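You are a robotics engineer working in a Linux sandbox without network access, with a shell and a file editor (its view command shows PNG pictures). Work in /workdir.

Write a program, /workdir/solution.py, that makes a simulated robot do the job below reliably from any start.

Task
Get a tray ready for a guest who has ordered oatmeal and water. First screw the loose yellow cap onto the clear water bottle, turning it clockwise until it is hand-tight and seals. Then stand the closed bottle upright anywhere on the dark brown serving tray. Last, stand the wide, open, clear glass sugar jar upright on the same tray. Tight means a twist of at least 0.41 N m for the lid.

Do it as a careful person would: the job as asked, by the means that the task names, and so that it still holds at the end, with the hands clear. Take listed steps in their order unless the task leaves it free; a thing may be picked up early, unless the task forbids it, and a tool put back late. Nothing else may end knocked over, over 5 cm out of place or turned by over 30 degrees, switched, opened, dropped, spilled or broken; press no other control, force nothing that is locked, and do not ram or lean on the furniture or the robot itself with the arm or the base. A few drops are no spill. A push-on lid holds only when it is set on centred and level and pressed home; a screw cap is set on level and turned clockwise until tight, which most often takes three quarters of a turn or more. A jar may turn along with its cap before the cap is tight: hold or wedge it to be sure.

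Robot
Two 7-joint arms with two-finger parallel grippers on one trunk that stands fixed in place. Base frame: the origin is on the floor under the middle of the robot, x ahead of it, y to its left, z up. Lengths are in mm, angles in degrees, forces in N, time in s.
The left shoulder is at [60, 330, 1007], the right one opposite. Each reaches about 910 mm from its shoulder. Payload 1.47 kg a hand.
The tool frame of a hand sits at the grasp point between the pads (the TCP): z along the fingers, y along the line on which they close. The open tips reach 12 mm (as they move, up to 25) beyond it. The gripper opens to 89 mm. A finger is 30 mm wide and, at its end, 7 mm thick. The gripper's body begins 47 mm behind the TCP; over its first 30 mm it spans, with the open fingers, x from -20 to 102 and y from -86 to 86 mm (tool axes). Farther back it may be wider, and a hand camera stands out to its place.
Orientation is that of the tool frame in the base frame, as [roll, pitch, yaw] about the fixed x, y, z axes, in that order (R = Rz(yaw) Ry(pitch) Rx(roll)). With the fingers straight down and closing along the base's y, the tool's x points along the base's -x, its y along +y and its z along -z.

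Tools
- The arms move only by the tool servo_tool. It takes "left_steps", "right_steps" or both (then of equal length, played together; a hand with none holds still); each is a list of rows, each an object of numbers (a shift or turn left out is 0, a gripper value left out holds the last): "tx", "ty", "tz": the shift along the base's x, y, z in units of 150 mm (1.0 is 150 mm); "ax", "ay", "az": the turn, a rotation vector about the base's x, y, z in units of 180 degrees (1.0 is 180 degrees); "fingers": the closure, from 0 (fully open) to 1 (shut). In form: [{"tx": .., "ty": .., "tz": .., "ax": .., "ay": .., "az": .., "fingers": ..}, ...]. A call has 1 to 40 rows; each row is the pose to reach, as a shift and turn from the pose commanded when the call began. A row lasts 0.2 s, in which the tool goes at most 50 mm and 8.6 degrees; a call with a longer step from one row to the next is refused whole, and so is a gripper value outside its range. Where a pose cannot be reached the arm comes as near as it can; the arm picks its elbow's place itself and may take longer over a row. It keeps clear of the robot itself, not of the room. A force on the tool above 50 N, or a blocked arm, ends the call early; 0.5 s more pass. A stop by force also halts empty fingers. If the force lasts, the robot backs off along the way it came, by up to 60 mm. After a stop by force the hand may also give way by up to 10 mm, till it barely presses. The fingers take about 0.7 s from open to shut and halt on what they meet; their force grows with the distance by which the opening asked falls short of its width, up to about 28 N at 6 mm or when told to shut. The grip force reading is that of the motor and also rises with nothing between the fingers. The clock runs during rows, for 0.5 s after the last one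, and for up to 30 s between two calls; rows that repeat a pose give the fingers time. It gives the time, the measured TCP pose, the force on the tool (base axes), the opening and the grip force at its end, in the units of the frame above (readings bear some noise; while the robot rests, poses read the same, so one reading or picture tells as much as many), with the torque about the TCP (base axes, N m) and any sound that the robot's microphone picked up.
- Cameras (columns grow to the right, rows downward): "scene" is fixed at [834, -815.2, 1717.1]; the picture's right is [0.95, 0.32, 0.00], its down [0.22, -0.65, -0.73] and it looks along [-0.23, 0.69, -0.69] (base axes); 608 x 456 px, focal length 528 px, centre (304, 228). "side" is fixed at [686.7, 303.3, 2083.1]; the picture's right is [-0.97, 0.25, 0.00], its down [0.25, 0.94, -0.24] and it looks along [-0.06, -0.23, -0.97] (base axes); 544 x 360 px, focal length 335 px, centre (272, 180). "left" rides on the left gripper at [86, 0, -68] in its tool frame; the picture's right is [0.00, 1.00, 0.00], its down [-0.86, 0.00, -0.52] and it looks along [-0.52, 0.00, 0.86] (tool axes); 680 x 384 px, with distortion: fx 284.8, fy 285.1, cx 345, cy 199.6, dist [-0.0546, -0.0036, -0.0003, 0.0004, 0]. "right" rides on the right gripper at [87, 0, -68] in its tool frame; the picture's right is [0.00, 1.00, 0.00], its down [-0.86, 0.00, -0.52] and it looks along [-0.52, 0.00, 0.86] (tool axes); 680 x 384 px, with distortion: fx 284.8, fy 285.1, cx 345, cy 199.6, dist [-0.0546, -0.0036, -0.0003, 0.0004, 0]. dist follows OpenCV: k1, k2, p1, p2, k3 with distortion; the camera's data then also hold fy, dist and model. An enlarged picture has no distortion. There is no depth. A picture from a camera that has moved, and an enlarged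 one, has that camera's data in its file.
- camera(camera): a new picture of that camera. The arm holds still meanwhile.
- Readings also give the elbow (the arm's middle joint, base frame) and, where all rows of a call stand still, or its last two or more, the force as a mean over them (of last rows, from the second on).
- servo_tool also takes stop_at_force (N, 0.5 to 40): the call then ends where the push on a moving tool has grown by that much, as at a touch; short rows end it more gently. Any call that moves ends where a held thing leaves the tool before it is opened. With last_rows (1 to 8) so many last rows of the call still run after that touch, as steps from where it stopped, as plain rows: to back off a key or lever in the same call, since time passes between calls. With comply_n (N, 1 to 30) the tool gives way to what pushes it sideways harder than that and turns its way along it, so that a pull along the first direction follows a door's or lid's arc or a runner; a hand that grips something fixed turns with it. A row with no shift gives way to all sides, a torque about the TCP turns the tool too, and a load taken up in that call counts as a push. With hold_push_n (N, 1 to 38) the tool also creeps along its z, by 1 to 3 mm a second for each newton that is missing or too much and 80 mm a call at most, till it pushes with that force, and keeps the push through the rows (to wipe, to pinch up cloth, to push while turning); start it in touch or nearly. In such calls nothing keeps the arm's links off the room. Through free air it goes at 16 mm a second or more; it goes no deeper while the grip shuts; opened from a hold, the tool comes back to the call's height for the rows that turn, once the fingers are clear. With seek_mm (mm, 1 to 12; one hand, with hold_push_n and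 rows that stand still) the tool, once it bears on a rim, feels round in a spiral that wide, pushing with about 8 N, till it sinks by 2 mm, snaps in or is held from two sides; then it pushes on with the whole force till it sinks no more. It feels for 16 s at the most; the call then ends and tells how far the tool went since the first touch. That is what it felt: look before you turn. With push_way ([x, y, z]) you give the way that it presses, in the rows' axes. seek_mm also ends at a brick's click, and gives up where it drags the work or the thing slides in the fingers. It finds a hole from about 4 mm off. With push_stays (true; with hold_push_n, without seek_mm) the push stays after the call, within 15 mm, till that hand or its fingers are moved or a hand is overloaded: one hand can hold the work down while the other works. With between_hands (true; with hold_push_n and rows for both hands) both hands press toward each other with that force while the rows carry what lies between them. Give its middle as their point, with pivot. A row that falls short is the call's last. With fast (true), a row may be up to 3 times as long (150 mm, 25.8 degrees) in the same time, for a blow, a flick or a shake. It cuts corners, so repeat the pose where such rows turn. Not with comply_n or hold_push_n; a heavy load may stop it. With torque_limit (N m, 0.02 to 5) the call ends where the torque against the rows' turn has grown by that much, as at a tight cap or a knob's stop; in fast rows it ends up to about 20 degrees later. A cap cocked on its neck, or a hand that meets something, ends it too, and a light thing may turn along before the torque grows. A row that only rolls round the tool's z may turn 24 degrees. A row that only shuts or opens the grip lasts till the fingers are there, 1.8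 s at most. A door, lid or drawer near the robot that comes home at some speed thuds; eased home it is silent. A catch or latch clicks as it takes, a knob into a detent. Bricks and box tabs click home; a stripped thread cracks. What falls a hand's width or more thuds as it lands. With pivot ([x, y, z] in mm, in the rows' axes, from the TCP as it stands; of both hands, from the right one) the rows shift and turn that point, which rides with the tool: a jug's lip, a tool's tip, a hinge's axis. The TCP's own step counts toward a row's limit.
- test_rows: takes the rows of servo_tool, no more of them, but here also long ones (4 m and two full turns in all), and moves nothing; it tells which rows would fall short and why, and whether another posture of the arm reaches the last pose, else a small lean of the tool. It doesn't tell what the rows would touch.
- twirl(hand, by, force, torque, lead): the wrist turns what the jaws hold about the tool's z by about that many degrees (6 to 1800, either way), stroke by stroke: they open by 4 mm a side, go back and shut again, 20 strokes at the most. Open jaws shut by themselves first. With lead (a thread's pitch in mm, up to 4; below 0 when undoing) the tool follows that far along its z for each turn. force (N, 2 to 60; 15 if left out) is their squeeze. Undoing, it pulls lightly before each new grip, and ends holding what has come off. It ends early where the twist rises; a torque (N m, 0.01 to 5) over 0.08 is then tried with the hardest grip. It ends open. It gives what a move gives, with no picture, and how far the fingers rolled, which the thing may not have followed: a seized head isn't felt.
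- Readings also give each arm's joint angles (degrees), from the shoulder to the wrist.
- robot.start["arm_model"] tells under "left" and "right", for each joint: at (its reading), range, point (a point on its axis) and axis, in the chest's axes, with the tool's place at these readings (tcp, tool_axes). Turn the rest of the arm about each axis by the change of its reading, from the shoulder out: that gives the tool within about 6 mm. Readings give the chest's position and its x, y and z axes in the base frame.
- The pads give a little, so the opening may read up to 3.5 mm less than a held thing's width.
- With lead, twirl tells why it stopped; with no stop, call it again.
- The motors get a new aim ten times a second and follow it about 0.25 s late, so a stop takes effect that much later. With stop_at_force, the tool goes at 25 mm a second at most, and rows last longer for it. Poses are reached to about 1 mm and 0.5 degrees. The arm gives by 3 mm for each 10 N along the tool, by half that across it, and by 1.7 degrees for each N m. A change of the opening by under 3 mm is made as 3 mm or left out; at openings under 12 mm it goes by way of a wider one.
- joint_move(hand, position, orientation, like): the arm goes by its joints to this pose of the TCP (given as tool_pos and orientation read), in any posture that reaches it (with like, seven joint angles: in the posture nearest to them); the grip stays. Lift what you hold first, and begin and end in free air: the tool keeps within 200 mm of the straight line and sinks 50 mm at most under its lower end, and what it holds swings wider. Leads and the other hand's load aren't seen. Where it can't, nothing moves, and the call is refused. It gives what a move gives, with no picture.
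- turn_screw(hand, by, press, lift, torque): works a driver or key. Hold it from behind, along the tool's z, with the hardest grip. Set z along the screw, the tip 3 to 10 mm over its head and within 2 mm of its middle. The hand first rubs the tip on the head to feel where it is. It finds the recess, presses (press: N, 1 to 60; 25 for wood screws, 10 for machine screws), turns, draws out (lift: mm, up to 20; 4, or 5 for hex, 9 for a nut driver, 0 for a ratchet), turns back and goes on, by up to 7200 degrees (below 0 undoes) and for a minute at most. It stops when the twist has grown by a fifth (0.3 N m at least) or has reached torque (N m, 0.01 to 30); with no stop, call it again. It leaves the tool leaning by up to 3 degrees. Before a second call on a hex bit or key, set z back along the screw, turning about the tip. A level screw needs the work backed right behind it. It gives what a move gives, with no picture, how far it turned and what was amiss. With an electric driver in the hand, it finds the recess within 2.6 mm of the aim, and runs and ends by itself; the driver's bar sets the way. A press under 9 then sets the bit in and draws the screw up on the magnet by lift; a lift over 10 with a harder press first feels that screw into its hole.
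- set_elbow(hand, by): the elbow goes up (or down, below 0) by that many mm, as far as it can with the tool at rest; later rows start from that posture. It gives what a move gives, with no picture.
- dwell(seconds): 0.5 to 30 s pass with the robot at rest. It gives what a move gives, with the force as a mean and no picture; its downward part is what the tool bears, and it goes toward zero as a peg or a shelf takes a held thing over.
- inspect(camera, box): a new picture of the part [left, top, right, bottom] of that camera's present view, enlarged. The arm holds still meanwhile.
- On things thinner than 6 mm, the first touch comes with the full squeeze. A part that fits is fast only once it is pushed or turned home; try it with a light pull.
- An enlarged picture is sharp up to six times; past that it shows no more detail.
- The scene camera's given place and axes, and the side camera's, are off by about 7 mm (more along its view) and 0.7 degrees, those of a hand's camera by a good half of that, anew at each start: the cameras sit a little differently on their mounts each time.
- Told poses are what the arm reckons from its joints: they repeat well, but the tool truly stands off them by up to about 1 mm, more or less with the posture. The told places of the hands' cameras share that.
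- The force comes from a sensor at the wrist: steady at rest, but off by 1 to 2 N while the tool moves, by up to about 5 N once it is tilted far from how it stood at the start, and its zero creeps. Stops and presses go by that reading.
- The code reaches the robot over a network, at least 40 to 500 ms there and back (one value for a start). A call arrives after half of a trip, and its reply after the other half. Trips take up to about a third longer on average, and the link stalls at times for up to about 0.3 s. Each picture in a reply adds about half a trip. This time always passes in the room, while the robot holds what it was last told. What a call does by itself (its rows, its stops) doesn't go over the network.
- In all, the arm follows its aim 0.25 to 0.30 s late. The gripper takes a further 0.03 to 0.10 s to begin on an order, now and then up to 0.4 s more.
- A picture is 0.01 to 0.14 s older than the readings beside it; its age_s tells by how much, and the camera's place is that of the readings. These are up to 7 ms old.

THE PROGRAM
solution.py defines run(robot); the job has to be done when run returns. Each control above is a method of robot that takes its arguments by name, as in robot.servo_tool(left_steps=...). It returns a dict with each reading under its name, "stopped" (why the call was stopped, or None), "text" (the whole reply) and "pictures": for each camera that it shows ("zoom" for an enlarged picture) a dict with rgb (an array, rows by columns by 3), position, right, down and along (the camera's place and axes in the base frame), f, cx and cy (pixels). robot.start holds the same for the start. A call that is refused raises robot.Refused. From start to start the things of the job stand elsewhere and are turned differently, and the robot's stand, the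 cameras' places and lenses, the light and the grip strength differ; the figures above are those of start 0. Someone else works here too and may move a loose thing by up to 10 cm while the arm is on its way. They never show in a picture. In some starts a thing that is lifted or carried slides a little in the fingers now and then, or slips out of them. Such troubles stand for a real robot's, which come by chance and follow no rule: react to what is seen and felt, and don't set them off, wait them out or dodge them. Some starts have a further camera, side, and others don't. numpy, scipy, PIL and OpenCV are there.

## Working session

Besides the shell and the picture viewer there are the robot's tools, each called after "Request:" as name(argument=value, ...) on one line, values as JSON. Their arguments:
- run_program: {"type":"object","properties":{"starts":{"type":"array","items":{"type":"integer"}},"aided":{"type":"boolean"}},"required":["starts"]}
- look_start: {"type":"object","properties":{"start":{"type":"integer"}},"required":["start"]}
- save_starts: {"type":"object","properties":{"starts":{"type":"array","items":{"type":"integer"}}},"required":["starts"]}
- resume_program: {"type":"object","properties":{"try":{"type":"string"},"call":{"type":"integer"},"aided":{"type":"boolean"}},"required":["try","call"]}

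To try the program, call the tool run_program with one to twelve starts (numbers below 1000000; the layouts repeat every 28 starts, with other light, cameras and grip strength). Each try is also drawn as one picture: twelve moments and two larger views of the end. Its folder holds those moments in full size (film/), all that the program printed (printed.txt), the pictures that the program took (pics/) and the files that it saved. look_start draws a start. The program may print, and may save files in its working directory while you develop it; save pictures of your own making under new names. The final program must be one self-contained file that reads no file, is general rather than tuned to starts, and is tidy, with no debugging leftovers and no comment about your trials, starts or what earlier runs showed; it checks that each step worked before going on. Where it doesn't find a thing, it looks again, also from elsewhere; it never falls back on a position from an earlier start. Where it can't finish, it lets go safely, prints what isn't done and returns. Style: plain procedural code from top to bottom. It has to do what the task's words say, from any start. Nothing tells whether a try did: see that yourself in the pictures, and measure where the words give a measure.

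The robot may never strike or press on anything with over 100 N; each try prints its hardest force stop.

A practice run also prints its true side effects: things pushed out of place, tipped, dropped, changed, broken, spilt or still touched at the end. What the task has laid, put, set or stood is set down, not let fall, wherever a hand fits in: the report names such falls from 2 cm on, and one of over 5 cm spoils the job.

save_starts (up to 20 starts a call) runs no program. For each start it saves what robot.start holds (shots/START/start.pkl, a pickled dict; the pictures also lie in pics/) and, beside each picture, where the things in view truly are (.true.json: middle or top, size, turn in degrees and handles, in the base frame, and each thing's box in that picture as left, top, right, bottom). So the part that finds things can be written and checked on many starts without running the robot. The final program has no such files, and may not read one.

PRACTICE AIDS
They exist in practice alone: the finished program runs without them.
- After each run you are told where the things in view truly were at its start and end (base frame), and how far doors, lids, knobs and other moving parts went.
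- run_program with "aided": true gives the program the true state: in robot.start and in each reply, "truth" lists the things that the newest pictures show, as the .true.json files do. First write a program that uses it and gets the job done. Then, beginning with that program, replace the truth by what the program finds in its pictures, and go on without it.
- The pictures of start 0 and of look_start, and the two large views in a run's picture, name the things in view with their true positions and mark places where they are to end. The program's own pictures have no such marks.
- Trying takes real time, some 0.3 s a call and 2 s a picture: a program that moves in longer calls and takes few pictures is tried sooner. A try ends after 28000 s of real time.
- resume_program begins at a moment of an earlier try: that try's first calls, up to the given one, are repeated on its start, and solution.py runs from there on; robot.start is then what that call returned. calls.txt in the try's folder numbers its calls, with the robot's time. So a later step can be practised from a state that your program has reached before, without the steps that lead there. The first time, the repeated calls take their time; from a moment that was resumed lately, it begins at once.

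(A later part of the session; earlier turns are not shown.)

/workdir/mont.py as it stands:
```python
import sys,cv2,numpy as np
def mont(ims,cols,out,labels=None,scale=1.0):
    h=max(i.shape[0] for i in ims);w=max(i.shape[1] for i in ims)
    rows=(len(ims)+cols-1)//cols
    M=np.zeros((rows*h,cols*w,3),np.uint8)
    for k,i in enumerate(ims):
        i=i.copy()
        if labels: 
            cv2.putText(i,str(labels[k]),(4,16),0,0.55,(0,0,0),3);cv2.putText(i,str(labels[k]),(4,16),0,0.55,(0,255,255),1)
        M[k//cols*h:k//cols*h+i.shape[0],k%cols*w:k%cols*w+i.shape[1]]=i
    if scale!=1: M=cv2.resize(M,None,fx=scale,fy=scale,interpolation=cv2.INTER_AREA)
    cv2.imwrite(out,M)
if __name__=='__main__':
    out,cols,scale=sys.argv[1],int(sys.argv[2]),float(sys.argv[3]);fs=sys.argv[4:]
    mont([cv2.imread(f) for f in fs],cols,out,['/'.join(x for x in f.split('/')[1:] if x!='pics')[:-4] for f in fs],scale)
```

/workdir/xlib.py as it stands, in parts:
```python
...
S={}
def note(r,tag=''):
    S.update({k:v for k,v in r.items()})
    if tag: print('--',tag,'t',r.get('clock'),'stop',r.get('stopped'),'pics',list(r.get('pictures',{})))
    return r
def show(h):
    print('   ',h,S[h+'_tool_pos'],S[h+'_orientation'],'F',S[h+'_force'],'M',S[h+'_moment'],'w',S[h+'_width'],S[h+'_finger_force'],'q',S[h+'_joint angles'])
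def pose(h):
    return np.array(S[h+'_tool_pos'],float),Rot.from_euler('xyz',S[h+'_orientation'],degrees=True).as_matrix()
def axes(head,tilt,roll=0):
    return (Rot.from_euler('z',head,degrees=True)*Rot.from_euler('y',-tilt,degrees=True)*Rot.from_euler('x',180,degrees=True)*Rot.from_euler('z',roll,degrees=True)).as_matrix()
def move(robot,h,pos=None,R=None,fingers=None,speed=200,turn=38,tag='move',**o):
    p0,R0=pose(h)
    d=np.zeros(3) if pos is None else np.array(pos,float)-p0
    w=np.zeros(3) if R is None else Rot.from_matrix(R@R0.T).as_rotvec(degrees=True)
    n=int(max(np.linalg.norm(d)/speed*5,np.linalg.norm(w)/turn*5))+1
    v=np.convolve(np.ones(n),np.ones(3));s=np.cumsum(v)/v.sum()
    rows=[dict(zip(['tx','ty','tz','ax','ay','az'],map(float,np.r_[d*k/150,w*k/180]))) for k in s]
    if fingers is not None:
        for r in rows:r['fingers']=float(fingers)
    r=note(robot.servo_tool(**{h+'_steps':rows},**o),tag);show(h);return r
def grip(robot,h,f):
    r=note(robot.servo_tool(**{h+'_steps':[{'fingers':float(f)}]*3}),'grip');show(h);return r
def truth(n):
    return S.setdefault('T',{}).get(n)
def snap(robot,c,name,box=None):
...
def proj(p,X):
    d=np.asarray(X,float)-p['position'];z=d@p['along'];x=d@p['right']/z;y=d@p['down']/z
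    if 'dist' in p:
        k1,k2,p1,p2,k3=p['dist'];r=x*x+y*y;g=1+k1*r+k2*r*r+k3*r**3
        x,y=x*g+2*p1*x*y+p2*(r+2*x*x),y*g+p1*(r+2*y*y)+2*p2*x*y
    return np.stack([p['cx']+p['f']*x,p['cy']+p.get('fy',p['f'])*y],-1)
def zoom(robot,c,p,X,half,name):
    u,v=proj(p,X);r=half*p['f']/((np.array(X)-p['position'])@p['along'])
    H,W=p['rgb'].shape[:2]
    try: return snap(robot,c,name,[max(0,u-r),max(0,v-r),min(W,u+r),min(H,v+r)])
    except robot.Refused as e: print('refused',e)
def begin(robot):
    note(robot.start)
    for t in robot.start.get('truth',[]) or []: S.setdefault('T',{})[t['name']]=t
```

View /workdir/v/a.png

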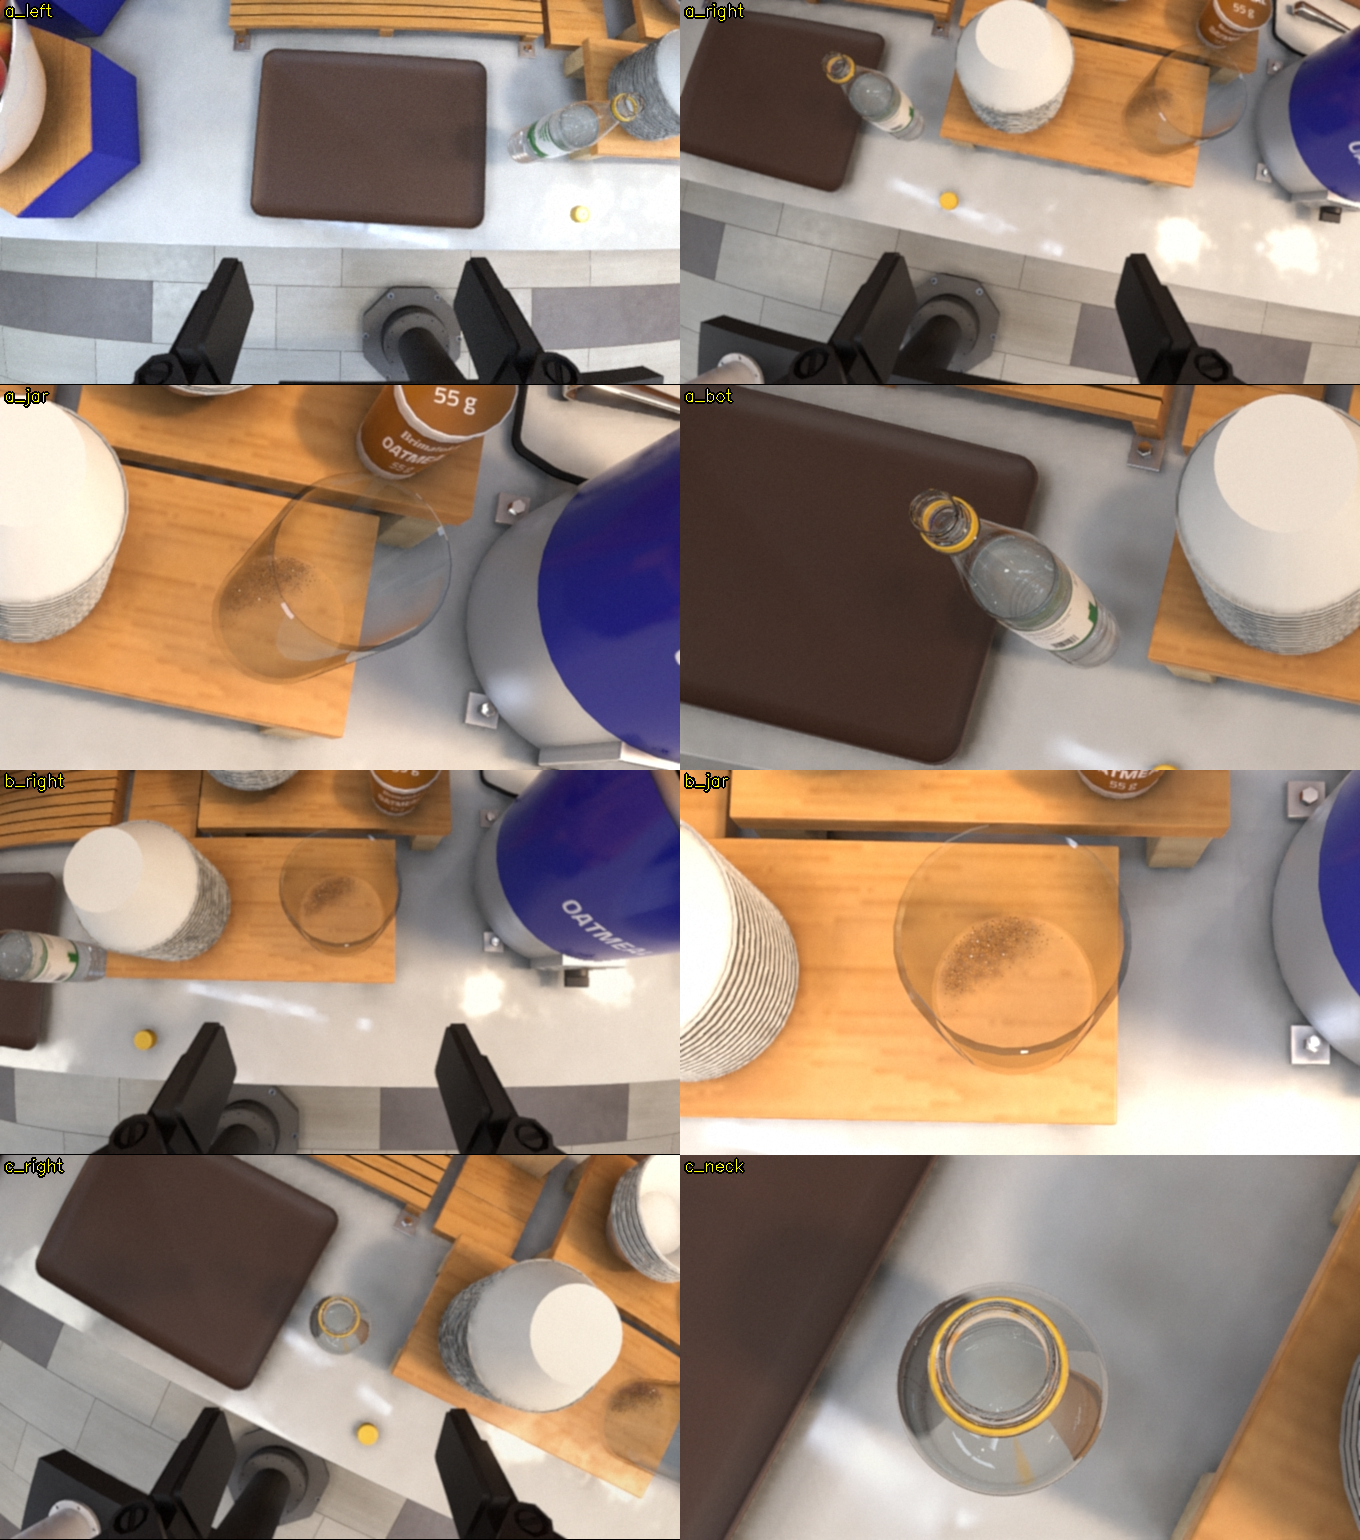

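View /workdir/v/b.png

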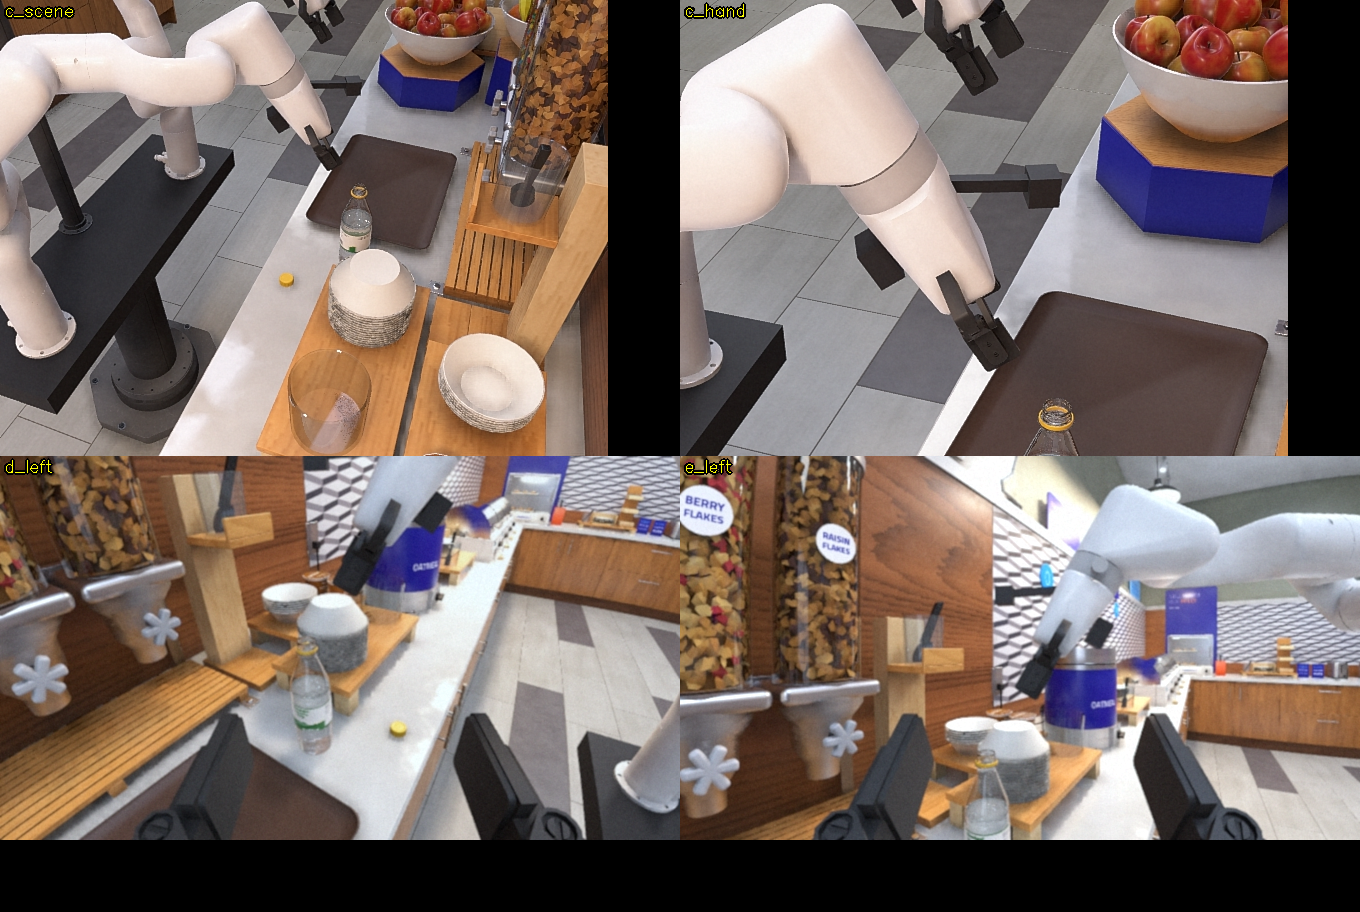

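```bash
cd /workdir; cat > x1.py <<'E'
def run(robot):
    begin(robot)
    J=np.array(truth('brown sugar jar')['centre']);B=np.array(truth('water bottle')['centre']);C=np.array(truth('lid')['centre'])
    r=move(robot,'right',[400,-300,1280],axes(100,0))
    move(robot,'right',[480,-330,1200],axes(0,50))
    move(robot,'right',[540,-400,1020],axes(-8,80))
    p=snap(robot,'right','a');zoom(robot,'right',p,J,85,'a_jar')
    move(robot,'right',[600,-560,1060],axes(30,65))
    p=snap(robot,'right','b');zoom(robot,'right',p,J,85,'b_jar')
    move(robot,'right',[620,-330,1100],axes(-30,55))
    p=snap(robot,'right','c');zoom(robot,'right',p,J,85,'c_jar')
    move(robot,'right',[J[0]-40,J[1],1150],axes(0,31))
    p=snap(robot,'right','d');zoom(robot,'right',p,J,85,'d_jar')
    move(robot,'right',[480,-200,1150],axes(30,0))
    move(robot,'left',[400,300,1280],axes(-100,0))
    move(robot,'left',[520,250,1200],axes(-30,50))
    move(robot,'left',[480,100,1120],axes(-65,85))
    move(robot,'left',[480,100,1120],axes(-75,115))
    move(robot,'right',[520,-150,1150],axes(10,0))
    p=snap(robot,'left','e');zoom(robot,'left',p,pose('right')[0]+[0,0,60],110,'e_hand')
    move(robot,'right',[520,-150,1150],axes(100,0),fingers=0.6)
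    p=snap(robot,'left','f');zoom(robot,'left',p,pose('right')[0]+[0,0,60],110,'f_hand')
    snap(robot,'right','f_own')
    move(robot,'right',[480,-300,1250],axes(30,0),fingers=0.6)
    move(robot,'left',[480,120,1080],axes(-35,90))
    move(robot,'left',[480,120,1000],axes(-35,105))
    p=snap(robot,'left','g');zoom(robot,'left',p,B,125,'g_bot');zoom(robot,'left',p,B+[0,0,90],30,'g_neck');zoom(robot,'left',p,C,30,'g_cap')
E
sed -i "s/r=note(robot.servo_tool(\*\*{h+'_steps':rows},\*\*o),tag);show(h);return r/r=note(robot.servo_tool(**{h+'_steps':rows},**o))\n    if tag!='move' or r['stopped']: note(r,tag);show(h)\n    return r/" xlib.py
cat xlib.py x1.py > solution.py
```

```text
(no output)
```

Request:
run_program(starts=[0], aided=true)

```text
start 0: the program ran to its end; ended at 41 s after 33 calls; force stops 0; side effects: none; picture: runs/004_start0/film.png
truly, at the start (base frame, mm): water bottle middle [677.0, -16.0, 971.0], turned -176.0 degrees; serving tray middle [692.0, 259.0, 874.0], turned 87.0 degrees; brown sugar jar middle [736.0, -426.0, 990.0], turned -146.0 degrees; lid middle [556.0, -116.0, 871.0], turned 179.0 degrees; foam bowl middle [749.0, -200.0, 1041.0], turned -6.0 degrees; foam bowl middle [749.0, -200.0, 1034.0], turned -6.0 degrees; foam bowl middle [749.0, -200.0, 1028.0], turned -6.0 degrees; foam bowl middle [749.0, -200.0, 1021.0], turned -6.0 degrees; foam bowl middle [749.0, -200.0, 1015.0], turned -6.0 degrees; foam bowl middle [749.0, -200.0, 1008.0], turned -6.0 degrees
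truly, at the end (base frame, mm): water bottle middle [677.0, -16.0, 971.0], turned -176.0 degrees; serving tray middle [692.0, 259.0, 874.0], turned 87.0 degrees; brown sugar jar middle [736.0, -426.0, 990.0], turned -146.0 degrees; foam bowl middle [749.0, -200.0, 1041.0], turned -6.0 degrees; foam bowl middle [749.0, -200.0, 1034.0], turned -6.0 degrees; foam bowl middle [749.0, -200.0, 1028.0], turned -6.0 degrees; foam bowl middle [749.0, -200.0, 1021.0], turned -6.0 degrees; foam bowl middle [749.0, -200.0, 1015.0], turned -6.0 degrees; foam bowl middle [749.0, -200.0, 1008.0], turned -6.0 degrees; foam bowl middle [749.0, -200.0, 1002.0], turned -6.0 degrees; foam bowl middle [749.0, -200.0, 996.0], turned -6.0 degrees; foam bowl middle [749.0, -200.0, 989.0], turned -6.0 degrees; foam bowl middle [749.0, -200.0, 983.0], turned -6.0 degrees; foam bowl middle [749.0, -200.0, 976.0], turned -6.0 degrees; foam bowl middle [749.0, -200.0, 970.0], turned -6.0 degrees; foam bowl middle [749.0, -200.0, 964.0], turned -6.0 degrees
truly, parts that move: oatmeal kettle dial turns from 0 (shut) to 140 (open) degrees: 70 at the start, 70 to 70 on the way, 70 at the end
```

```bash
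cd /workdir; cat > ov.py <<'E'
from xlib import *
from mont import mont
D='runs/004_start0/'
def L(n): return pickle.load(open(D+n+'.pkl','rb'))
ims=[L(n)['rgb'][:,:,::-1].copy()[:,110:570] for n in ['a_jar','b_jar','c_jar','d_jar']]
mont(ims,2,'v/a.png',scale=1.5)
ims=[]
for n,ax in (('e_hand',0),('f_hand',1)):
    p=L(n);im=cv2.resize(p['rgb'][:,:,::-1],None,fx=2,fy=2);S.update(p['state']);t,R=pose('right')
    for a in range(-120,121,20):
        for z in range(-160,41,20):
            u=proj(p,t+R[:,ax]*a+R[:,2]*z)*2
            cv2.circle(im,tuple(u.round().astype(int)),2,(0,0,255) if a%100==0 or z%100==0 else (0,255,0),-1)
    ims.append(im[:,200:1160]);print(S['right_width'])
mont(ims,2,'v/b.png',scale=0.8)
ims=[]
for n in ('g_bot','g_neck','g_cap'):
    p=L(n);im=cv2.resize(p['rgb'][:,:,::-1],None,fx=2,fy=2)
    B=np.array([677,-16,865.]) if n!='g_cap' else np.array([556,-116,865.])
    s=np.cross(B-p['position'],[0,0,1]);s/=np.linalg.norm(s)
    for z in range(0,221,10):
        for a in ((-40,40) if n=='g_bot' else (-20,20)):
            u=proj(p,B+s*a+[0,0,z])*2
            cv2.circle(im,tuple(u.round().astype(int)),2,(0,0,255) if z%50==0 else (0,255,0),-1)
    ims.append(im[:,380:980])
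mont(ims,3,'v/c.png',scale=0.8)
E
python3 ov.py
```

```text
88.8
35.2
```

View /workdir/v/a.png

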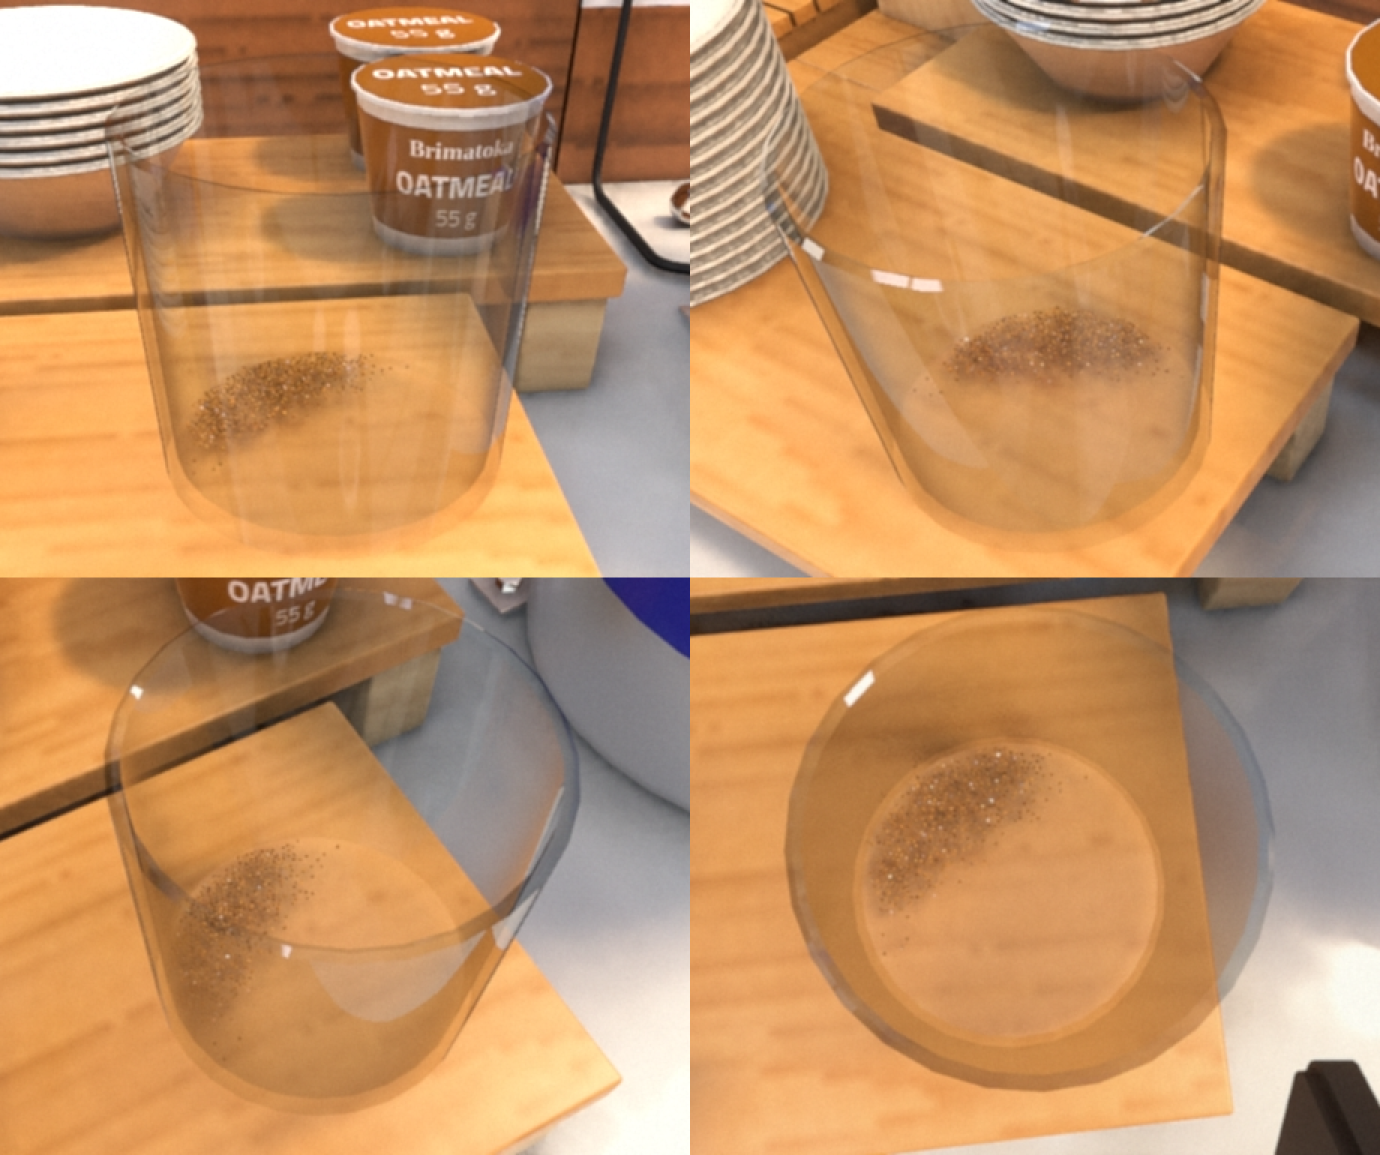

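View /workdir/v/b.png

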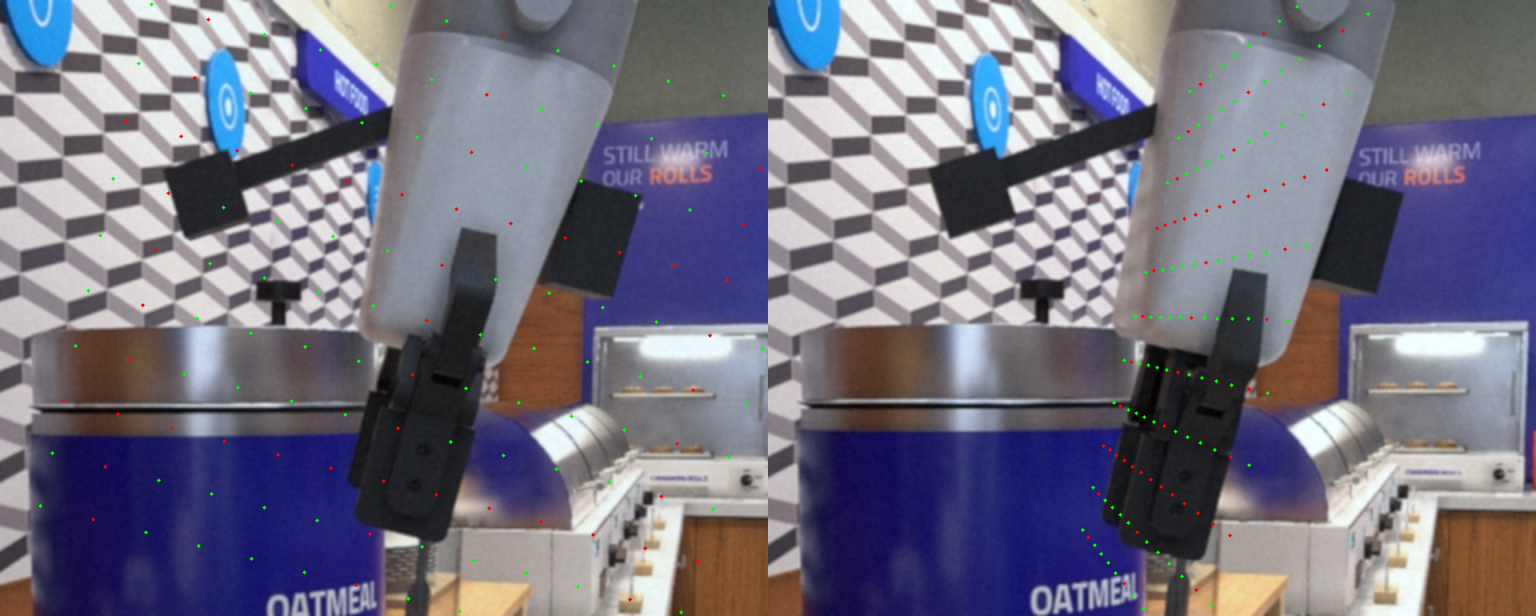

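View /workdir/v/c.png

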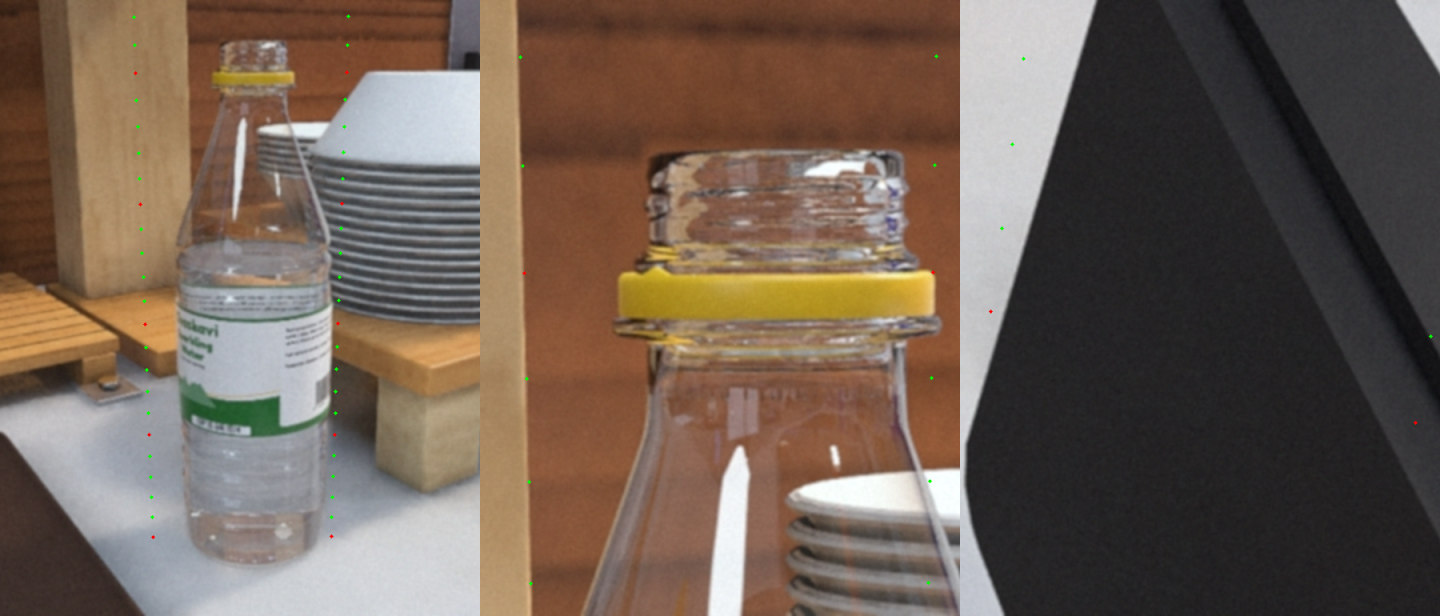

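```bash
cd /workdir; cut -c1-260 runs/004_start0/calls.txt | sed -n 18,30p; python3 -c "
import pickle
for n in ['e','f','g']:
    s=pickle.load(open('runs/004_start0/'+n+'.pkl','rb'))['state']
    print(s['clock'],s['right_tool_pos'],s['right_orientation'],s['right_joint angles'],s['left_tool_pos'],s['left_joint angles'],s['text'])
print(s.keys())
"; cat runs/004_start0/printed.txt | cut -c1-200
```

```text
18 30.2 s servo_tool
19 32.2 s servo_tool
20 33.0 s servo_tool
21 33.1 s camera
22 33.4 s inspect
23 34.7 s servo_tool
24 34.8 s camera
25 35.0 s inspect
26 35.1 s camera
27 36.1 s servo_tool
28 38.5 s servo_tool
29 40.0 s servo_tool
30 40.1 s camera
33.0 [553.7, -273.4, 1144.5] [176.4, -14.3, 16.2] [-169.8, -34.0, 171.5, 37.7, -175.7, -93.7, 168.8] [480.2, 99.9, 1120.4] [104.7, -114.6, -83.2, 150.7, 0.8, 2.2, -96.8] taken
34.7 [549.1, -262.8, 1143.7] [175.8, -13.2, 23.1] [-168.9, -34.2, 171.5, 37.6, -175.1, -94.5, 163.1] [480.2, 99.9, 1120.4] [104.7, -114.6, -83.2, 150.7, 0.8, 2.1, -96.8] taken
40.0 [546.6, -264.1, 1145.5] [175.8, -13.2, 23.5] [-168.8, -33.1, 171.3, 39.1, -174.9, -94.1, 162.4] [480.0, 119.9, 1000.2] [122.8, -98.7, -108.2, 160.8, -34.8, -69.7, -87.2] taken
dict_keys(['stopped', 'text', 'clock', 'left_tool_pos', 'left_orientation', 'left_force', 'left_moment', 'left_width', 'left_finger_force', 'left_joint angles', 'left_elbow', 'right_tool_pos', 'right_orientation', 'right_force', 'right_moment', 'right_width', 'right_finger_force', 'right_joint angles', 'right_elbow', 'chest position', 'chest axes', 'truth', 'T', "right joints allow a turn about the tool's z of", 'taken', '2.10 times; it has an f, cx and cy of its own', '2.02 times; it has an f, cx and cy of its own', '2.03 times; it has an f, cx and cy of its own', 'right hand out of reach, approached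 as far as the arm can', '2.01 times; it has an f, cx and cy of its own', "left joints allow a turn about the tool's z of", '2.86 times; it has an f, cx and cy of its own', '2.79 times; it has an f, cx and cy of its own'])
```

```bash
cd /workdir; python3 -c "
import pickle
for n in 'abcd':
    s=pickle.load(open('runs/004_start0/'+n+'.pkl','rb'))['state']
    print(s['clock'],s['right_tool_pos'],s['right_orientation'],s['right_joint angles'],s['right_elbow'])
"; cut -c1-260 runs/004_start0/calls.txt | grep servo | tr '\n' ';'
```

```text
9.5 [539.4, -400.5, 1019.8] [179.4, -79.9, -7.4] [-25.7, 2.0, 17.0, 162.6, -0.6, -64.4, -0.5] [120.8, -342.0, 1297.8]
12.1 [600.3, -559.5, 1060.5] [-179.9, -65.1, 30.2] [-45.4, 35.2, -3.3, 79.8, -107.1, -70.7, 70.8] [207.1, -483.0, 1216.1]
16.0 [620.2, -330.8, 1099.5] [-179.9, -54.9, -30.3] [-107.0, -54.6, 71.2, 96.8, -124.2, -46.3, 175.3] [175.0, -125.1, 1191.0]
18.4 [676.0, -402.3, 1137.6] [178.4, -36.9, -6.5] [-172.5, -51.7, 99.7, 28.1, -108.6, -83.1, 164.3] [300.0, -351.1, 1182.0]
1 3.2 s servo_tool;2 7.2 s servo_tool;3 9.5 s servo_tool;6 12.1 s servo_tool;9 16.0 s servo_tool;12 18.4 s servo_tool;15 21.0 s servo_tool;16 24.3 s servo_tool;17 27.7 s servo_tool;18 30.2 s servo_tool;19 32.2 s servo_tool;20 33.0 s servo_tool;23 34.7 s servo_tool;27 36.1 s servo_tool;28 38.5 s servo_tool;29 40.0 s servo_tool;
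```

```bash
cd /workdir; cat >> xlib.py <<'E'
SH={'left':np.array([60,330.]),'right':np.array([60,-330.])}
def bearing(h,p): d=np.array(p[:2])-SH[h];return np.degrees(np.arctan2(d[1],d[0]))
def jm(robot,h,p,tilt,roll=0):
    b=bearing(h,p);R=axes(b,tilt,roll)
    like=[b if h=='right' else -b,0,0,80+tilt*.6,0,80-tilt,roll]
    note(robot.joint_move(hand=h,position=[float(x) for x in p],orientation=Rot.from_matrix(R).as_euler('xyz',degrees=True).tolist(),like=[float(x) for x in like]),'jm');show(h)
def rad(robot,h,p,tilt,roll=0,**o): return move(robot,h,p,axes(bearing(h,p),tilt,roll),**o)
def extra(r):
    print('   >>',[l for l in r['text'].split('\n') if not l.startswith(('left_','right_','chest','clock'))])
E
cat > x1.py <<'E'
def run(robot):
    begin(robot)
    jm(robot,'right',[540,-220,1250],35)
    jm(robot,'left',[540,280,1250],35)
    snap(robot,'left','sl');snap(robot,'right','sr')
    B=np.array(truth('water bottle')['centre']);C=np.array(truth('lid')['centre']);z0=truth('water bottle')['foot_top_z'][0]
    U=np.array([0,0,1.])
    C[2]=z0;B[2]=z0
    rad(robot,'right',C+U*270,0,fingers=1-52/89,tag='over')
    rad(robot,'right',C+U*270,0,roll=90,tag='over')
    rad(robot,'right',C+U*70,0,roll=90,tag='near')
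    p=snap(robot,'right','cap');zoom(robot,'right',p,C,40,'capz')
    C[:2]=truth('lid')['centre'][:2]
    rad(robot,'right',C+U*32,0,roll=90)
    extra(move(robot,'right',C+U*15,speed=8,stop_at_force=4,tag='touch'))
    rad(robot,'right',C+U*26.5,0,roll=90,tag='up')
    extra(grip(robot,'right',1))
    rad(robot,'right',C+U*280,0,roll=90,tag='lift')
    p=snap(robot,'right','held');zoom(robot,'right',p,pose('right')[0]-U*20,40,'heldz')
    rad(robot,'right',[540,-120,z0+300],25,tag='watch')
    R=axes(bearing('left',B),78);G=B+U*103-R[:,2]*2
    move(robot,'left',G-R[:,2]*130+U*100,R,tag='pre')
    move(robot,'left',G-R[:,2]*80,R,tag='pre2')
    snap(robot,'left','bl');snap(robot,'right','br');print(truth('water bottle'))
    move(robot,'left',G,R,speed=80,tag='at')
    extra(grip(robot,'left',1-62/89))
    snap(robot,'left','bl2')
    move(robot,'left',G+U*8,speed=30,tag='lift')
    note(robot.dwell(seconds=0.5),'dwell');show('left')
    W=np.array([C[0]+15,C[1]+30,z0]);R=axes(bearing('left',W),78);G=W+U*103-R[:,2]*2
    move(robot,'left',G+U*8,R,speed=70,tag='carry')
    extra(move(robot,'left',G-U*4,R,speed=6,stop_at_force=4,tag='down'))
    p=snap(robot,'right','br2');print(truth('water bottle'))
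    B[:2]=truth('water bottle')['centre'][:2]
    rad(robot,'right',B+U*(213+26.5+25),0,tag='above')
    p=snap(robot,'right','neck');zoom(robot,'right',p,B+U*213,45,'neckz')
    rad(robot,'right',B+U*(213+26.5+4),0)
    extra(move(robot,'right',B+U*(213+26.5-14),speed=6,stop_at_force=4,tag='seat'))
    p=snap(robot,'right','seat');zoom(robot,'right',p,B+U*213,35,'seatz');print(truth('lid'))
    r=note(robot.twirl(hand='right',by=900,force=20,torque=0.55,lead=3),'twirl');extra(r);show('right');show('left')
    p=snap(robot,'right','tight');zoom(robot,'right',p,B+U*213,35,'tightz');print(S['truth'][:4])
E
cat xlib.py x1.py > solution.py
```

```text
(no output)
```

Request:
run_program(starts=[0], aided=true)

```text
start 0: the program ran to its end; ended at 118 s after 39 calls; force stops 0; side effects: staff bottle is still touched; picture: runs/005_start0/film.png
truly, at the start (base frame, mm): water bottle middle [677.0, -16.0, 971.0], turned -176.0 degrees; serving tray middle [692.0, 259.0, 874.0], turned 87.0 degrees; brown sugar jar middle [736.0, -426.0, 990.0], turned -146.0 degrees; lid middle [556.0, -116.0, 871.0], turned 179.0 degrees; foam bowl middle [749.0, -200.0, 1041.0], turned -6.0 degrees; foam bowl middle [749.0, -200.0, 1034.0], turned -6.0 degrees; foam bowl middle [749.0, -200.0, 1028.0], turned -6.0 degrees; foam bowl middle [749.0, -200.0, 1021.0], turned -6.0 degrees; foam bowl middle [749.0, -200.0, 1015.0], turned -6.0 degrees; foam bowl middle [749.0, -200.0, 1008.0], turned -6.0 degrees
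truly, at the end (base frame, mm): water bottle middle [567.0, -83.0, 971.0], turned -108.0 degrees; serving tray middle [692.0, 259.0, 874.0], turned 87.0 degrees; brown sugar jar middle [736.0, -426.0, 990.0], turned -146.0 degrees; lid middle [567.0, -83.0, 1075.0], turned -105.0 degrees; foam bowl middle [749.0, -200.0, 964.0], turned -6.0 degrees; foam bowl middle [749.0, -200.0, 957.0], turned -6.0 degrees; foam bowl middle [749.0, -200.0, 970.0], turned -6.0 degrees; foam bowl middle [749.0, -200.0, 976.0], turned -6.0 degrees; foam bowl middle [749.0, -200.0, 983.0], turned -6.0 degrees; foam bowl middle [749.0, -200.0, 989.0], turned -6.0 degrees; foam bowl middle [749.0, -200.0, 996.0], turned -6.0 degrees; foam bowl middle [749.0, -200.0, 1002.0], turned -6.0 degrees; foam bowl middle [749.0, -200.0, 1008.0], turned -6.0 degrees; foam bowl middle [749.0, -200.0, 1015.0], turned -6.0 degrees; foam bowl middle [749.0, -200.0, 1021.0], turned -6.0 degrees; foam bowl middle [749.0, -200.0, 1041.0], turned -6.0 degrees
nged by as much as was asked; the commanded pose now lies on the row's line, as far along as the tool got pics []
    left [569.2, -85.3, 969.9] [179.4, -78.0, -38.7] F [0.8, -0.8, 0.1] M [0.28, 0.33, -0.03] w 62.8 2.8 q [41.2, 30.8, -2.5, 126.3, -0.6, -55.1, 1.7]
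   >> ["left joints allow a turn about the tool's z of: [300.0, -300.0]", "stopped in row 10 (left hand): the force on the tool changed by as much as was asked; the commanded pose now lies on the row's line, as far along as the tool got"]
{'name': 'water bottle', 'centre': [571.0, -86.0, 971.0], 'size': [64.0, 64.0, 213.0], 'yaw': 174.0, 'tilt': 0, 'foot_top_z': [865.0, 1078.0]}
-- above t 47.9 stop None pics []
    right [571.1, -85.6, 1129.4] [179.7, 0.0, 25.5] F [0.1, 0.0, 0.2] M [0.02, 0.01, -0.01] w 31.5 27.7 q [25.5, 22.3, 0.3, 60.8, -0.4, 96.9, 0.2]
-- seat t 52.0 stop stopped in row 9 (right hand): the force on the tool changed by as much as was asked; the commanded pose now lies on the row's line, as far along as the tool got pics []
    right [571.0, -86.2, 1103.9] [-179.8, -0.1, 25.5] F [0.0, 0.2, -0.2] M [-0.04, 0.01, 0.0] w 31.5 27.8 q [25.1, 20.0, 0.4, 68.6, 0.1, 91.4, 0.0]
   >> ["right joints allow a turn about the tool's z of: [180.0, -180.0]", "stopped in row 9 (right hand): the force on the tool changed by as much as was asked; the commanded pose now lies on the row's line, as far along as the tool got"]
{'name': 'lid', 'centre': [572.0, -86.0, 1084.0], 'size': [32.0, 32.0, 13.0], 'yaw': -89.0, 'tilt': 0, 'foot_top_z': [1078.0, 1091.0]}
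-- twirl t 117.1 stop None pics []
   >> ['fingers rolled: 647.0', 'strokes: 8']
    right [567.6, -82.8, 1101.7] [-179.5, 0.0, 81.9] F [0.0, 0.3, -0.1] M [-0.05, 0.0, -0.01] w 47.5 0.0 q [14.9, 20.5, 15.0, 68.8, -4.9, 91.7, -53.0]
    left [569.1, -85.0, 970.1] [179.8, -78.1, -39.0] F [1.7, 0.9, 1.3] M [0.22, 0.21, -0.08] w 62.5 1.4 q [41.2, 30.8, -2.5, 126.3, -0.5, -55.2, 1.6]
[{'name': 'water bottle', 'centre': [567.0, -83.0, 971.0], 'size': [64.0, 64.0, 213.0], 'yaw': -108.0, 'tilt': 0, 'foot_top_z': [865.0, 1078.0]}, {'name': 'serving tray', 'centre': [692.0, 259.0, 874.0], 'size': [400.0, 300.0, 18.0], 'yaw': 87.0, 'tilt': 0, 'foot_top_z': [865.0, 883.0]}, {'name': 'brown sugar jar', 'centre': [736.0, -426.0, 990.0], 'size': [120.0, 116.0, 110.0], 'yaw': -146.0, 'tilt': 0, 'foot_top_z': [935.0, 1045.0]}, {'name': 'lid', 'centre': [567.0, -83.0, 1075.0], 'size': [32.0, 32.0, 13.0], 'yaw': -105.0, 'tilt': 0, 'foot_top_z': [1069.0, 1082.0]}]
```

```bash
cd /workdir; cut -c1-210 runs/005_start0/printed.txt | grep -v '>>' | head -44 | sed 's/stop None pics ..//'; cd runs/005_start0; python3 ../../mont.py ../../v/a.png 3 0.8 ./{cap,capz,held,heldz,bl,br,bl2,neckz,seatz,tightz,tight,br2}.png
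```

```text
-- jm t 3.5 
    right [540.4, -220.0, 1250.2] [-179.9, -34.7, 12.7] F [-0.5, -0.1, -1.0] M [0.03, -0.15, 0.0] w 88.8 0.0 q [13.2, -18.8, -0.2, 103.6, -0.1, 60.4, 0.2]
-- jm t 7.1 
    left [540.2, 279.8, 1249.7] [180.0, -35.0, -6.0] F [0.3, 0.3, 1.1] M [-0.03, 0.12, -0.03] w 88.8 0.2 q [5.8, -20.7, 0.2, 105.4, 0.1, 60.3, -0.1]
-- over t 9.5 
    right [555.5, -116.4, 1135.2] [179.8, -0.5, 23.3] F [0.1, 0.3, 0.2] M [-0.04, 0.02, 0.0] w 52.0 0.0 q [18.7, 15.0, 6.0, 70.5, -1.7, 94.1, 1.0]
-- over t 12.9 
    right [556.0, -115.9, 1134.8] [-179.7, 0.4, -66.7] F [-0.4, 0.2, 0.2] M [-0.03, -0.06, -0.01] w 52.0 0.1 q [25.0, 15.3, -2.4, 70.0, 1.0, 94.4, 89.5]
-- near t 15.0 
    right [555.7, -115.7, 934.4] [179.9, -0.1, -66.6] F [0.2, 0.1, 0.3] M [-0.01, 0.03, 0.01] w 52.0 0.0 q [25.1, 15.0, -1.9, 103.5, 0.4, 61.7, 89.6]
-- touch t 19.4 stop stopped in row 11 (right hand): the force on the tool changed by as much as was asked; the commanded pose now lies on the row's line, as far along as the tool got pics []
    right [556.6, -116.3, 887.7] [179.9, -0.1, -66.6] F [0.0, 0.1, 0.8] M [-0.03, 0.01, -0.01] w 52.0 0.0 q [25.0, 18.0, -1.9, 107.3, 0.6, 54.8, 89.4]
-- up t 20.7 
    right [556.2, -115.0, 891.1] [179.9, -0.1, -66.6] F [-0.2, 0.2, 0.0] M [-0.02, -0.03, 0.0] w 52.0 0.0 q [25.1, 17.8, -1.8, 107.0, 0.5, 55.3, 89.6]
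-- grip t 22.4 
    right [556.2, -115.1, 891.1] [179.9, -0.1, -66.6] F [0.0, 0.1, -0.2] M [-0.02, -0.01, -0.01] w 31.5 27.9 q [25.1, 17.8, -1.8, 107.0, 0.5, 55.3, 89.6]
-- lift t 24.8 
    right [555.4, -117.0, 1145.1] [179.9, -0.1, -66.6] F [0.4, -0.1, -0.1] M [0.04, 0.07, 0.0] w 31.5 27.8 q [24.6, 16.4, -1.7, 66.6, 0.4, 97.1, 89.6]
-- watch t 28.8 
    right [540.5, -119.4, 1164.8] [-179.7, -25.0, 23.5] F [0.3, 0.2, -0.7] M [-0.01, 0.0, -0.01] w 31.5 27.4 q [24.5, -9.4, -0.9, 103.7, 0.1, 60.7, 0.0]
-- pre t 31.5 
    left [564.1, 46.7, 1095.5] [-179.2, -78.1, -30.0] F [1.0, -0.1, 2.3] M [0.16, 0.32, -0.05] w 88.8 0.1 q [38.4, 0.2, -8.9, 142.9, 0.4, -41.2, -0.4]
-- pre2 t 33.3 
    left [607.3, 24.2, 984.4] [-179.4, -78.0, -29.8] F [0.9, -0.2, 2.1] M [0.15, 0.28, -0.04] w 88.8 0.1 q [36.0, 25.1, -7.9, 133.4, -1.3, -56.3, 3.8]
{'name': 'water bottle', 'centre': [677.0, -16.0, 971.0], 'size': [64.0, 64.0, 213.0], 'yaw': -176.0, 'tilt': 0, 'foot_top_z': [865.0, 1078.0]}
-- at t 36.0 
    left [675.5, -15.5, 968.4] [178.8, -77.7, -28.1] F [0.7, -0.4, 2.1] M [0.15, 0.29, 0.0] w 88.8 0.1 q [34.5, 36.8, -6.8, 114.8, -1.4, -49.2, 5.1]
-- grip t 37.4 
    left [675.2, -15.6, 968.5] [179.2, -77.7, -28.4] F [0.1, -0.8, 2.4] M [0.17, 0.24, 0.0] w 63.2 2.6 q [34.6, 36.8, -6.8, 114.9, -1.4, -49.2, 5.1]
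-- lift t 39.0 
    left [675.6, -14.9, 976.7] [178.9, -77.6, -28.1] F [0.7, -0.4, -2.5] M [0.14, 0.24, 0.0] w 62.8 2.5 q [34.5, 35.5, -6.8, 115.2, -1.6, -48.2, 5.1]
-- dwell t 40.1 
    left [675.6, -15.0, 976.4] [178.9, -77.6, -28.1] F [0.8, -0.6, -2.3] M [0.16, 0.26, 0.02] w 62.8 2.8 q [34.5, 35.5, -6.8, 115.2, -1.6, -48.2, 5.1]
-- carry t 43.2 
    left [569.3, -84.3, 976.3] [179.3, -78.1, -38.5] F [0.9, -0.8, -1.9] M [0.24, 0.28, -0.01] w 62.8 2.9 q [41.2, 29.7, -2.6, 126.6, -0.8, -54.4, 1.8]
-- down t 45.9 stop stopped in row 10 (left hand): the force on the tool changed by as much as was asked; the commanded pose now lies on the row's line, as far along as the tool got pics []
    left [569.2, -85.3, 969.9] [179.4, -78.0, -38.7] F [0.8, -0.8, 0.1] M [0.28, 0.33, -0.03] w 62.8 2.8 q [41.2, 30.8, -2.5, 126.3, -0.6, -55.1, 1.7]
{'name': 'water bottle', 'centre': [571.0, -86.0, 971.0], 'size': [64.0, 64.0, 213.0], 'yaw': 174.0, 'tilt': 0, 'foot_top_z': [865.0, 1078.0]}
-- above t 47.9 
    right [571.1, -85.6, 1129.4] [179.7, 0.0, 25.5] F [0.1, 0.0, 0.2] M [0.02, 0.01, -0.01] w 31.5 27.7 q [25.5, 22.3, 0.3, 60.8, -0.4, 96.9, 0.2]
-- seat t 52.0 stop stopped in row 9 (right hand): the force on the tool changed by as much as was asked; the commanded pose now lies on the row's line, as far along as the tool got pics []
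    right [571.0, -86.2, 1103.9] [-179.8, -0.1, 25.5] F [0.0, 0.2, -0.2] M [-0.04, 0.01, 0.0] w 31.5 27.8 q [25.1, 20.0, 0.4, 68.6, 0.1, 91.4, 0.0]
{'name': 'lid', 'centre': [572.0, -86.0, 1084.0], 'size': [32.0, 32.0, 13.0], 'yaw': -89.0, 'tilt': 0, 'foot_top_z': [1078.0, 1091.0]}
-- twirl t 117.1 
```

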